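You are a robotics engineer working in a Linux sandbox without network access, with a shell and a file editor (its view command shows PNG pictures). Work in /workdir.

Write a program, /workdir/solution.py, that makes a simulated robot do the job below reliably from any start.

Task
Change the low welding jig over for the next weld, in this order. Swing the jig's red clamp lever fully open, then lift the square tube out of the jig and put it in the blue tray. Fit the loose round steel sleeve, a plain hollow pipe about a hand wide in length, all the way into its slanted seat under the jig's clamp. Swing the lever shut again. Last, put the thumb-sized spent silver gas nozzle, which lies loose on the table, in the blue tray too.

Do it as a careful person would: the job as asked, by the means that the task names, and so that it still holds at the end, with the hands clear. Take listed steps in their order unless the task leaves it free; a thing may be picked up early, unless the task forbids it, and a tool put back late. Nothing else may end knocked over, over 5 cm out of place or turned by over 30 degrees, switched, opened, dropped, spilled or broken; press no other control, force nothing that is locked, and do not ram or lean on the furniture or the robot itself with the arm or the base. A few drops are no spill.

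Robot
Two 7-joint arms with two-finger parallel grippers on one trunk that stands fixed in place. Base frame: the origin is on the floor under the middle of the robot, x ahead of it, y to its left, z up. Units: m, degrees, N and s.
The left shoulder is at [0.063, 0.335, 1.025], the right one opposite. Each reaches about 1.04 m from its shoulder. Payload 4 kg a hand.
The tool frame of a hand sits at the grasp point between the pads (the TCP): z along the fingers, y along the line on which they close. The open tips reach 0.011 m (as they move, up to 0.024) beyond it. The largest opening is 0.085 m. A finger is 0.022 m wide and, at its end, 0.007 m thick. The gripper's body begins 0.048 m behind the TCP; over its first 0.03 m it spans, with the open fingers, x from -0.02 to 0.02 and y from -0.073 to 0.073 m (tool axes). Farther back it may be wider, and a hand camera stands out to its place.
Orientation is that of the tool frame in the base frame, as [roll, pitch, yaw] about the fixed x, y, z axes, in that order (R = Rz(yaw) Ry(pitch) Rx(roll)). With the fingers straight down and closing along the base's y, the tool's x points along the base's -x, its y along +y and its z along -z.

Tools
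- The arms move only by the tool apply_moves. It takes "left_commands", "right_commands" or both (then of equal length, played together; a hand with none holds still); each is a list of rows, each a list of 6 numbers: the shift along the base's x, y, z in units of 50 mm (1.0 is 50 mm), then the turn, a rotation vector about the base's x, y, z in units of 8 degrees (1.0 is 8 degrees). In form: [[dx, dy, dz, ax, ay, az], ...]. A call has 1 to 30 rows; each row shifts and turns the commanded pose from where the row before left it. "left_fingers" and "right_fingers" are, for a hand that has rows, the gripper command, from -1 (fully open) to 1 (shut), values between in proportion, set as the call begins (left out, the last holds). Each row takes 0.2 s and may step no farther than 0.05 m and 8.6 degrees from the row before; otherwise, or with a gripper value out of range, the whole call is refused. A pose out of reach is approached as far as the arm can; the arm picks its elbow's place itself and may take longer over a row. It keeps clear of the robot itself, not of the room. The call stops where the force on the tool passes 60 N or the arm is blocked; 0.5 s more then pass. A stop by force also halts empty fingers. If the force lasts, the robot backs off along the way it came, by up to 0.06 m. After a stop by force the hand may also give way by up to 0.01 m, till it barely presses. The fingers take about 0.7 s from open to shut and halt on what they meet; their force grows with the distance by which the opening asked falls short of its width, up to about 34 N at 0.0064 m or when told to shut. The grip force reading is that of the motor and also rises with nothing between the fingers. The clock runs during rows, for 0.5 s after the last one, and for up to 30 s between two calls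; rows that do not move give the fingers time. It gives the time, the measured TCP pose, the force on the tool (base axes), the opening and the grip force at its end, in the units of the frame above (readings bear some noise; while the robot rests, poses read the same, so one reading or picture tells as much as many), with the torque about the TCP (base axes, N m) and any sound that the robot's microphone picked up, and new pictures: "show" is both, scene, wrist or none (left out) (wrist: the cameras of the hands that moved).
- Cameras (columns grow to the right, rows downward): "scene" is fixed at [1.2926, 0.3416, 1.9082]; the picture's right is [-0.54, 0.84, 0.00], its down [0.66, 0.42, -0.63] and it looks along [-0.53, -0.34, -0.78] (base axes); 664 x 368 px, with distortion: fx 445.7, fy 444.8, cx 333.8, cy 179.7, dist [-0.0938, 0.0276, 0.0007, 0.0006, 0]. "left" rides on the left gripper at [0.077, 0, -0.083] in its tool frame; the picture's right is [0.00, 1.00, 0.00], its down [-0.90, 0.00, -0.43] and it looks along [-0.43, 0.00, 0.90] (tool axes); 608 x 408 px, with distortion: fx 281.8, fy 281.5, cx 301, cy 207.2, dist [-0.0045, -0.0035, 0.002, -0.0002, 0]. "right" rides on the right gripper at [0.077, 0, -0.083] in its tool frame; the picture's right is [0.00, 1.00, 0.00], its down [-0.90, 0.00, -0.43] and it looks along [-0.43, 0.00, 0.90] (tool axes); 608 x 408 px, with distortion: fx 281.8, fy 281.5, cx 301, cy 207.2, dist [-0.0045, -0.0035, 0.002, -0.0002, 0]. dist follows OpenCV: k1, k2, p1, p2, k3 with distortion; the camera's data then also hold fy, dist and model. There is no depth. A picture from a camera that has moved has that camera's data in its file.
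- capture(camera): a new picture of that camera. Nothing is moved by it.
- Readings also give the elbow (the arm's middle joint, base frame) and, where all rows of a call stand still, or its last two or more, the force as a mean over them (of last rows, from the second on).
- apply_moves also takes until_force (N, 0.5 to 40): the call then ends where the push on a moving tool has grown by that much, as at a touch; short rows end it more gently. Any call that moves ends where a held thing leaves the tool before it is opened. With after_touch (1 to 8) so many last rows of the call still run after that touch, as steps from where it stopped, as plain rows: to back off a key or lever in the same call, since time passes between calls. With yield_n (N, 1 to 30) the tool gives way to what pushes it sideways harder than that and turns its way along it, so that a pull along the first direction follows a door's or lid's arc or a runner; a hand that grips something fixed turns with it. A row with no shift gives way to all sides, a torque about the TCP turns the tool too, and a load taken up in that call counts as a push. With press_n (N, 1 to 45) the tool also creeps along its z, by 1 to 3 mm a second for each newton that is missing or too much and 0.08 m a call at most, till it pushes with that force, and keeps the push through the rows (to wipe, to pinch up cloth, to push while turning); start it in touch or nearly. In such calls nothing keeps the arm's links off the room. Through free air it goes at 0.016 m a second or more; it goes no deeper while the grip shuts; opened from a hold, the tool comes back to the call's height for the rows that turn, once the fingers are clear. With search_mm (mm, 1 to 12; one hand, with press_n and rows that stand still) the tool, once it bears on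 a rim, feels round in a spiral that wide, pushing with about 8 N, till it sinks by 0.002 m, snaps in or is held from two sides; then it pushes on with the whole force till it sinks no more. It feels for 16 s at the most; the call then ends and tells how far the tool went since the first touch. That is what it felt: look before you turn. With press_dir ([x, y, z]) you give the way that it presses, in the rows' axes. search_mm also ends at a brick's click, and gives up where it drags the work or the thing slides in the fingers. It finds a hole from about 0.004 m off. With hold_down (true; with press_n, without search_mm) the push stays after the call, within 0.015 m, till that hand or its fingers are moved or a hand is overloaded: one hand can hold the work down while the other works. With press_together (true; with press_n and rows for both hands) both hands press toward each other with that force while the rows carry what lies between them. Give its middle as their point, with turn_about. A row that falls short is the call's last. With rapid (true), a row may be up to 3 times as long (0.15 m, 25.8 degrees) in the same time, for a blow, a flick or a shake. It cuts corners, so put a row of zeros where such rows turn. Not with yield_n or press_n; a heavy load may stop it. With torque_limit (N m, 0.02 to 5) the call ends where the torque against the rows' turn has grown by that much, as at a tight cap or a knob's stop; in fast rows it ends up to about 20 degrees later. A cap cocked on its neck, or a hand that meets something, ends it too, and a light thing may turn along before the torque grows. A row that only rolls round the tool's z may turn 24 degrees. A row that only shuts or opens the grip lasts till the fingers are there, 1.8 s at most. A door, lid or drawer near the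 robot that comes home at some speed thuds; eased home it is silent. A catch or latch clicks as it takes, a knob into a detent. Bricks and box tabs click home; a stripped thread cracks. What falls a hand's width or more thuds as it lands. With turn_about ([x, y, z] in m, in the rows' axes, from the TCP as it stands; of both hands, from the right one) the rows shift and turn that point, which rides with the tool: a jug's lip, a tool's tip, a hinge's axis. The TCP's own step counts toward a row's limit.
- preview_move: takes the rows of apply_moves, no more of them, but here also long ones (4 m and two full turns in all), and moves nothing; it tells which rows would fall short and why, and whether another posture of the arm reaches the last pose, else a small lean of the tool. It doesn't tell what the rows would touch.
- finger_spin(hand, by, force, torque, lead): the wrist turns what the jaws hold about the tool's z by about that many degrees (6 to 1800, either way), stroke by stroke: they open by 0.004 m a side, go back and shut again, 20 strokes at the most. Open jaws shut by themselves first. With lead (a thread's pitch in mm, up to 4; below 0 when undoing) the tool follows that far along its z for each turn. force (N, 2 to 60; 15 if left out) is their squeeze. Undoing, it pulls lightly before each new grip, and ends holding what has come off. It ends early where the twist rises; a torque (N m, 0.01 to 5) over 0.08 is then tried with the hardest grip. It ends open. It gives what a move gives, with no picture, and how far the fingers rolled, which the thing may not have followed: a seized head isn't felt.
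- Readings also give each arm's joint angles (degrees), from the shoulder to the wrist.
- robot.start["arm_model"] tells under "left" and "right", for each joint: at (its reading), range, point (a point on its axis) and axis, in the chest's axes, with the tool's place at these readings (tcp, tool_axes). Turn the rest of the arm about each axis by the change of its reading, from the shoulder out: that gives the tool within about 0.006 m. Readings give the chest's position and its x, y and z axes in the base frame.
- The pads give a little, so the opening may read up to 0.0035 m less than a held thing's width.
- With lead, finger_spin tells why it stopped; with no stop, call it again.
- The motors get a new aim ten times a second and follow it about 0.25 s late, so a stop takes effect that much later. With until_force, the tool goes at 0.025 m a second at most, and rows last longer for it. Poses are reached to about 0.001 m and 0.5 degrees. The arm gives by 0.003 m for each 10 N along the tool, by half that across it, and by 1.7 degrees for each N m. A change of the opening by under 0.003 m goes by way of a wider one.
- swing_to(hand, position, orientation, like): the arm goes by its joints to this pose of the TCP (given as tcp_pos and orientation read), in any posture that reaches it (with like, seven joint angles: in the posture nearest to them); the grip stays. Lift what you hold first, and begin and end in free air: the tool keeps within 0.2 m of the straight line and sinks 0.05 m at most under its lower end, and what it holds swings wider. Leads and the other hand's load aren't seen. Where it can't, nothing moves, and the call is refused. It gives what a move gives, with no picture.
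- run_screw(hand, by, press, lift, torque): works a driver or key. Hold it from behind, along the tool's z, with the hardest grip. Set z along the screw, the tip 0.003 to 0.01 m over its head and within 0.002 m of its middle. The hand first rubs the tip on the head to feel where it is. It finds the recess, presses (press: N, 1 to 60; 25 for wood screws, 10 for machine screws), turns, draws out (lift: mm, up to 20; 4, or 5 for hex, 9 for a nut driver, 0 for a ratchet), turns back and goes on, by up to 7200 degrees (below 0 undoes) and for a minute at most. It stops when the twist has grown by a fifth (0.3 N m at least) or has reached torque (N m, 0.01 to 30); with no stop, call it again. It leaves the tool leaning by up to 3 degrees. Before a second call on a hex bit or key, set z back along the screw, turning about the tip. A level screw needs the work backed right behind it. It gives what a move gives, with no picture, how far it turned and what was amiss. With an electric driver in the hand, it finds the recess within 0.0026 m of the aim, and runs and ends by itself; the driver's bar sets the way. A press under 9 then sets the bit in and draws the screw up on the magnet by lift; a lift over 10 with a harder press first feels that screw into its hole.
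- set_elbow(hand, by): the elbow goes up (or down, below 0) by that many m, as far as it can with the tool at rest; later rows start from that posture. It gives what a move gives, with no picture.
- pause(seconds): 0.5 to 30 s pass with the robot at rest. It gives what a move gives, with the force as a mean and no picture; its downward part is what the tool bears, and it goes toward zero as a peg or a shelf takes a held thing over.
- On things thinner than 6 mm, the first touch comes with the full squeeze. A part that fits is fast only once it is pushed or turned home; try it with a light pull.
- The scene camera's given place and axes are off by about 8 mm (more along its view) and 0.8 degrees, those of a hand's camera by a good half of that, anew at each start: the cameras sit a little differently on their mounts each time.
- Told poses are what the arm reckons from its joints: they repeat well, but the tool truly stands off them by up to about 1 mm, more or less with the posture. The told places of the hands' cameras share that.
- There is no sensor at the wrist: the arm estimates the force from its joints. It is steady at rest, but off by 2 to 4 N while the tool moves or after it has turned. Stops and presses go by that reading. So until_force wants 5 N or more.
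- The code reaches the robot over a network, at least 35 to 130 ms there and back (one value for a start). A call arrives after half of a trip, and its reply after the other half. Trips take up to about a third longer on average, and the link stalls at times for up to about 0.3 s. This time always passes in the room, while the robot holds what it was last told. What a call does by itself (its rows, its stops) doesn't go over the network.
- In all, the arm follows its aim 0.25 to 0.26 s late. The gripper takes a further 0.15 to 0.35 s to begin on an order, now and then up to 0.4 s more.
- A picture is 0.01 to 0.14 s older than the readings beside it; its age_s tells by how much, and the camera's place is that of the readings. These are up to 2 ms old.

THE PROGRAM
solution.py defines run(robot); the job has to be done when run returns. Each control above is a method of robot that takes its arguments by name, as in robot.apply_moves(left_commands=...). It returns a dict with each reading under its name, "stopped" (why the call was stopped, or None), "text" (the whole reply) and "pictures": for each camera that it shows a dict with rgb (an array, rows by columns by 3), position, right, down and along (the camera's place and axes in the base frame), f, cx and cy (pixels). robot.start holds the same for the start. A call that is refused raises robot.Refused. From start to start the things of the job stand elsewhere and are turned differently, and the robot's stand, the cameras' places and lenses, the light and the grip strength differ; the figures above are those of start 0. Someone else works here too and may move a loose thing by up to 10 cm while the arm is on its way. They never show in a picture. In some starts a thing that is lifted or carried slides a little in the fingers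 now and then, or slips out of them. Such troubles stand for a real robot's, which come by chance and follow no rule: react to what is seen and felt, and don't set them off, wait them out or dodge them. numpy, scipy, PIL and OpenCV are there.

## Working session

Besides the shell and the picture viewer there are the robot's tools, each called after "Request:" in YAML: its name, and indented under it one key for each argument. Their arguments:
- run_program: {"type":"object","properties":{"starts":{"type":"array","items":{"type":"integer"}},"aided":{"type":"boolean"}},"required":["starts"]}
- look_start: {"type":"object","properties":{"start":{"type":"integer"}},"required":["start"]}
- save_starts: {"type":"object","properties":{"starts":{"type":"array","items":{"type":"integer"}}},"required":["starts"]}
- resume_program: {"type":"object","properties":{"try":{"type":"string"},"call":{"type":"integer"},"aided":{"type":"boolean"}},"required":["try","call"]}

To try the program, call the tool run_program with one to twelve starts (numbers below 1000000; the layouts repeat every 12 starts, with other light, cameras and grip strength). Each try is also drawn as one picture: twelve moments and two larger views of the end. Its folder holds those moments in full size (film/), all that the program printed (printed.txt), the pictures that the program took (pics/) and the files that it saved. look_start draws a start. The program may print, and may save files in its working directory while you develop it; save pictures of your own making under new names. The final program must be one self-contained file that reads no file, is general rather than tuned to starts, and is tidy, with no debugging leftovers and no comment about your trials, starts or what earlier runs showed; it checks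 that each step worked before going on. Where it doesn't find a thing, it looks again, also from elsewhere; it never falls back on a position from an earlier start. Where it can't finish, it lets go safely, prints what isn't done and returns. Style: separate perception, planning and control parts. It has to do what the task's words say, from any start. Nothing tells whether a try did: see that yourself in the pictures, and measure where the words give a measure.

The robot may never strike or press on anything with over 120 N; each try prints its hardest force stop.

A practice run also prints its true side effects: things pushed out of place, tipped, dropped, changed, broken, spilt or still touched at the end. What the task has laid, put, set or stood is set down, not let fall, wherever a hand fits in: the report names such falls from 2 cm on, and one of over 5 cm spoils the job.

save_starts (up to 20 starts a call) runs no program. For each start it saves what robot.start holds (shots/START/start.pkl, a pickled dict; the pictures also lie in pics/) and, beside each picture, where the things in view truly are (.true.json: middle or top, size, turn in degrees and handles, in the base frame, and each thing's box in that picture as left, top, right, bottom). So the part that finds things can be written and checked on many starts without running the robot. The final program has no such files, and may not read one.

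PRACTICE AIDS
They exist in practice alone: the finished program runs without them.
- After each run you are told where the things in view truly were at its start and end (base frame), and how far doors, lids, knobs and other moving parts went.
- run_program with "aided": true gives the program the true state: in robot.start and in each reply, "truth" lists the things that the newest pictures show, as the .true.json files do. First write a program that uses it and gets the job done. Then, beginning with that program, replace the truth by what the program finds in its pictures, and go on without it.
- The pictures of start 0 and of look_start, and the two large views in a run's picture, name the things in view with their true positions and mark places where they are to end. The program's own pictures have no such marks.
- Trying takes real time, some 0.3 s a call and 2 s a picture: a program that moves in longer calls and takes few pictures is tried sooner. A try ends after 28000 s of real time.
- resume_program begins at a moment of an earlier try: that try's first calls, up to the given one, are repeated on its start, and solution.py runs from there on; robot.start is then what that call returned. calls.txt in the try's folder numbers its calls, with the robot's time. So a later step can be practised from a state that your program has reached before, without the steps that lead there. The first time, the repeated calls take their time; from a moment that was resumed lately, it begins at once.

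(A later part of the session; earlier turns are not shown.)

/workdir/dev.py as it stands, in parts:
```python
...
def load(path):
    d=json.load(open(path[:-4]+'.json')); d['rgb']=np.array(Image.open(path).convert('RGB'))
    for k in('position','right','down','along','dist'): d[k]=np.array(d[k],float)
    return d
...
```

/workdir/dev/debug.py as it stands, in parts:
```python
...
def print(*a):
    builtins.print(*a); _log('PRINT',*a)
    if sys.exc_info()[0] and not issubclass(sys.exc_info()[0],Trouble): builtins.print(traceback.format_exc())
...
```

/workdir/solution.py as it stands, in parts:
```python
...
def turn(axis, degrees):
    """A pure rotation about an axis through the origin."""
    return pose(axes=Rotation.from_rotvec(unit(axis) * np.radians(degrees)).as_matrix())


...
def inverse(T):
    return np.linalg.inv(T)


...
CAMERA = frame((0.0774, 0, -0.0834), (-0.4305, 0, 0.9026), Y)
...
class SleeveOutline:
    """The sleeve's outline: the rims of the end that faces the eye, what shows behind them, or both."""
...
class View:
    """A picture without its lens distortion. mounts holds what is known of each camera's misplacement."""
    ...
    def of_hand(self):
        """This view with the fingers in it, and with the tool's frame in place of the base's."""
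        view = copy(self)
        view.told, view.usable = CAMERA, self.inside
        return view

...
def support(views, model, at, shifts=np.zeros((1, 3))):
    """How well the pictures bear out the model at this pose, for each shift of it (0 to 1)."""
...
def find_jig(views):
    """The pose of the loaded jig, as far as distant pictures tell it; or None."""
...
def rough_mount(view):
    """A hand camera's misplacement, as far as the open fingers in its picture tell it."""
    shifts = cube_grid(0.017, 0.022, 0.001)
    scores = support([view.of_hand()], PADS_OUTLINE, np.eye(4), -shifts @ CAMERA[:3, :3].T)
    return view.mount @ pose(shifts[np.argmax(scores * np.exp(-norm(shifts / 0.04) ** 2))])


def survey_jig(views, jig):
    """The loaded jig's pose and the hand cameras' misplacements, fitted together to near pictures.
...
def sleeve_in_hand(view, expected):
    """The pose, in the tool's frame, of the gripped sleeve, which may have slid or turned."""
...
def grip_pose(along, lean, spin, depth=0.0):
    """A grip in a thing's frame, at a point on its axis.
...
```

```bash
cd /workdir; ls runs/014_start72026/pics | head -8; for r in runs/014_*; do echo "$r caps=$(grep -c capture $r/calls.txt) $(awk '{printf "%s", substr($4,1,1)}' $r/calls.txt | tail -c 115)"; done; cat runs/014_start72026/pics/$(ls runs/014_start72026/pics | grep json | tail -1) | head -c 600
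```

```text
000_left.json
000_left.png
000_right.json
000_right.png
000_scene.json
000_scene.png
008_left.json
008_left.png
runs/014_start105065 caps=34 aaaacassssassssssssscaaaaaaaaccaaaaassscasscaaaacaaacacacaaaaaacascsssasssscaaaaacasssssscsscasscaaaaaaaccaaaaascss
runs/014_start216078 caps=34 aacasssassssssssscaaaaaaccaaaaassscasscaaaacaaacacacaaaaaaaacascsssassssscaaaaaaacassssscsscasscaaaaaaaaccaaaaascss
runs/014_start327091 caps=34 aaaaaaaacassssassssssssscaaaaaaaaccaaaaascasscacaaacacacaaaaaaacascsssasssscaaaaaacassssscsscasscaaaaaaaaccaaaaascs
runs/014_start438104 caps=34 assssssassscaaaaaaaaccaaaaaaascasscaaaacaaacacacaaaaaaaacascssssasssssscaaaaaaaacassssssscsscasscaaaaaaaccaaaaasscs
runs/014_start50400 caps=34 caaaaaaaacassssassscaaaaaaaaccaaaaascascaaaacaaacacacaaaaaaaacascsssassscaaaaaaaacasssssscsscasscaaaaaaaaccaaaaascs
runs/014_start549117 caps=34 ssssssssscaaaaaaaaccaaaaaaassscasscaaaacaaacacacaaaaaaaacascsssassssssssscaaaaaaaacassssscsscasscaaaaaaaccaaaaascss
runs/014_start61213 caps=34 aacasssssasscaaaaaaaaccaaaaassscasscaacaaacacacaaaaaaaacascssssasssssscaaaaaaaacassssssscsscasscaaaaaaaaccaaaaasscs
runs/014_start660130 caps=34 cassssasssssscaaaaaaaaccaaaaaaascasscaaaacaaacacacaaaaaaacascsssasssscaaaaaaaacasssssscsscasscaaaaaaaaccaaaaaaascss
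runs/014_start72026 caps=35 acasssassssssssscaaaaaccaaaaassscasscaaaacaaacacacaaaaaacaaaaaaaacascsssasssscaaaaaacasssscscasscaaaaaaaaccaaaaascs
runs/014_start771143 caps=34 aacasssassssssssscaaaaaaccaaaaasscasscaaaacaaacacacaaaaaaaacasscsssasssscaaaaaaacasssssscsscassscaaaaaaaaccaaaaascs
runs/014_start83439 caps=35 casssassssssssscaaaaaaccaaaaassscasscaaaacaaacacacaaaaaacaaaaaaaacascsssasssscaaaaacassssscscasscaaaaaaaaccaaaaascs
runs/014_start94252 caps=34 aaaaaacassssasssssscaaaaaccaaaaascasscaaaacaaacacacaaaaaaaacascsssasssscaaaaaaaacasssssscsscasscaaaaaaaaccaaaaascss
{"position": [0.4456, 0.1948, 1.1194], "right": [-0.3394, -0.9407, -0.0019], "down": [-0.9261, 0.3344, -0.1743], "along": [0.1646, -0.0574, -0.9847], "f": 281.8, "cx": 301.0, "cy": 207.2, "fy": 281.5, "dist": [-0.0045, -0.0035, 0.002, -0.0002, 0], "model": "radial", "age_s": 0.096}
```

```bash
cd /workdir; cat > chk.py <<'E'
import json,glob,sys,numpy as np
from PIL import Image
from solution import *
def pic(f):
    d=json.load(open(f[:-4]+'.json')); d['rgb']=np.array(Image.open(f).convert('RGB')); return d
for run in sorted(glob.glob('runs/014_*')):
    F=[f for f in sorted(glob.glob(run+'/pics/*.png')) if '/000_' not in f]
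    cam=lambda f:f[:-4].split('_')[-1]
    M={}
    for f in F[:2]: M[cam(f)]=rough_mount(View(pic(f),cam(f),M,0.085))
    far=[View(pic(f),cam(f),M,0.085) for f in F[2:4]]+[View(pic(F[4]),'scene',M)]
    jig=find_jig(far); jig,m=survey_jig([View(pic(f),cam(f),M,0.085) for f in F[5:11]],jig); M.update(m)
    n=3 if len(F)==34 else 4
    grip=grip_pose(0.026,30,0); out=[]
    for f in F[21:21+n]:
        v=View(pic(f),cam(f),M,0.036)
        best=None
        for lean in (30,45,15):
            h=inverse(grip_pose(0.026,lean,0)); h=h if h[0,2]>0 else h@turn(X,180)
            h=sleeve_in_hand(v,h); s=support([v.of_hand()],SleeveOutline(0.002),h)[0]
            if best is None or s>best[0]: best=(s,h)
            if s>0.5: break
        h=best[1]; tool=v.told@inverse(CAMERA)
        out.append(f"{np.round(1000*h[:3,3],1).tolist()}({best[0]:.2f})")
    print(run[14:],'jig x',round(jig[0,3],4),' '.join(out),flush=True)
E
timeout 570 python chk.py
```

```text
105065 jig x 0.8871 [-20.9, 0.1, 11.6](0.67) [-20.9, -0.1, 11.8](0.65) [-20.9, 0.1, 11.6](0.58)
216078 jig x 0.8367 [-20.1, 0.0, 11.7](0.67) [-20.1, -0.1, 11.7](0.65) [-20.1, -0.0, 11.7](0.55)
327091 jig x 0.8358 [-20.6, -0.1, 11.1](0.77) [-20.7, -0.5, 11.7](0.64) [-21.3, -0.2, 11.0](0.59)
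438104 jig x 0.736 [-21.7, 0.3, 10.8](0.68) [-24.2, -0.3, 9.5](0.65) [-24.1, -0.1, 9.1](0.59)
50400 jig x 0.9367 [-21.4, 0.1, 11.8](0.74) [-21.0, -0.0, 11.6](0.63) [-21.1, 0.0, 11.5](0.57)
549117 jig x 0.8357 [-21.1, -0.4, 11.5](0.70) [-21.0, -0.2, 10.9](0.64) [-21.0, -0.3, 11.0](0.60)
61213 jig x 0.7368 [-20.6, 0.0, 9.7](0.74) [-20.5, -0.1, 9.7](0.64) [-20.4, -0.2, 10.1](0.54)
660130 jig x 0.8357 [-20.8, 0.1, 10.5](0.70) [-22.0, -0.2, 9.7](0.63) [-21.9, -0.4, 9.8](0.57)
72026 jig x 0.8874 [-23.3, -0.1, 10.2](0.79) [-23.4, -0.1, 10.3](0.66) [-23.6, -0.1, 10.5](0.60) [-23.7, -0.0, 10.5](0.61)
771143 jig x 0.7871 [-21.1, -0.1, 12.1](0.71) [-20.8, -0.1, 12.6](0.60) [-21.0, -0.2, 12.7](0.56)
83439 jig x 0.8869 [-21.9, -0.3, 10.8](0.73) [-21.9, -0.2, 10.5](0.64) [-21.7, -0.3, 10.6](0.56) [-21.6, -0.4, 10.6](0.55)
94252 jig x 0.8358 [-21.5, 0.1, 10.6](0.77) [-21.3, -0.2, 10.7](0.62) [-21.3, -0.4, 11.0](0.55)
```

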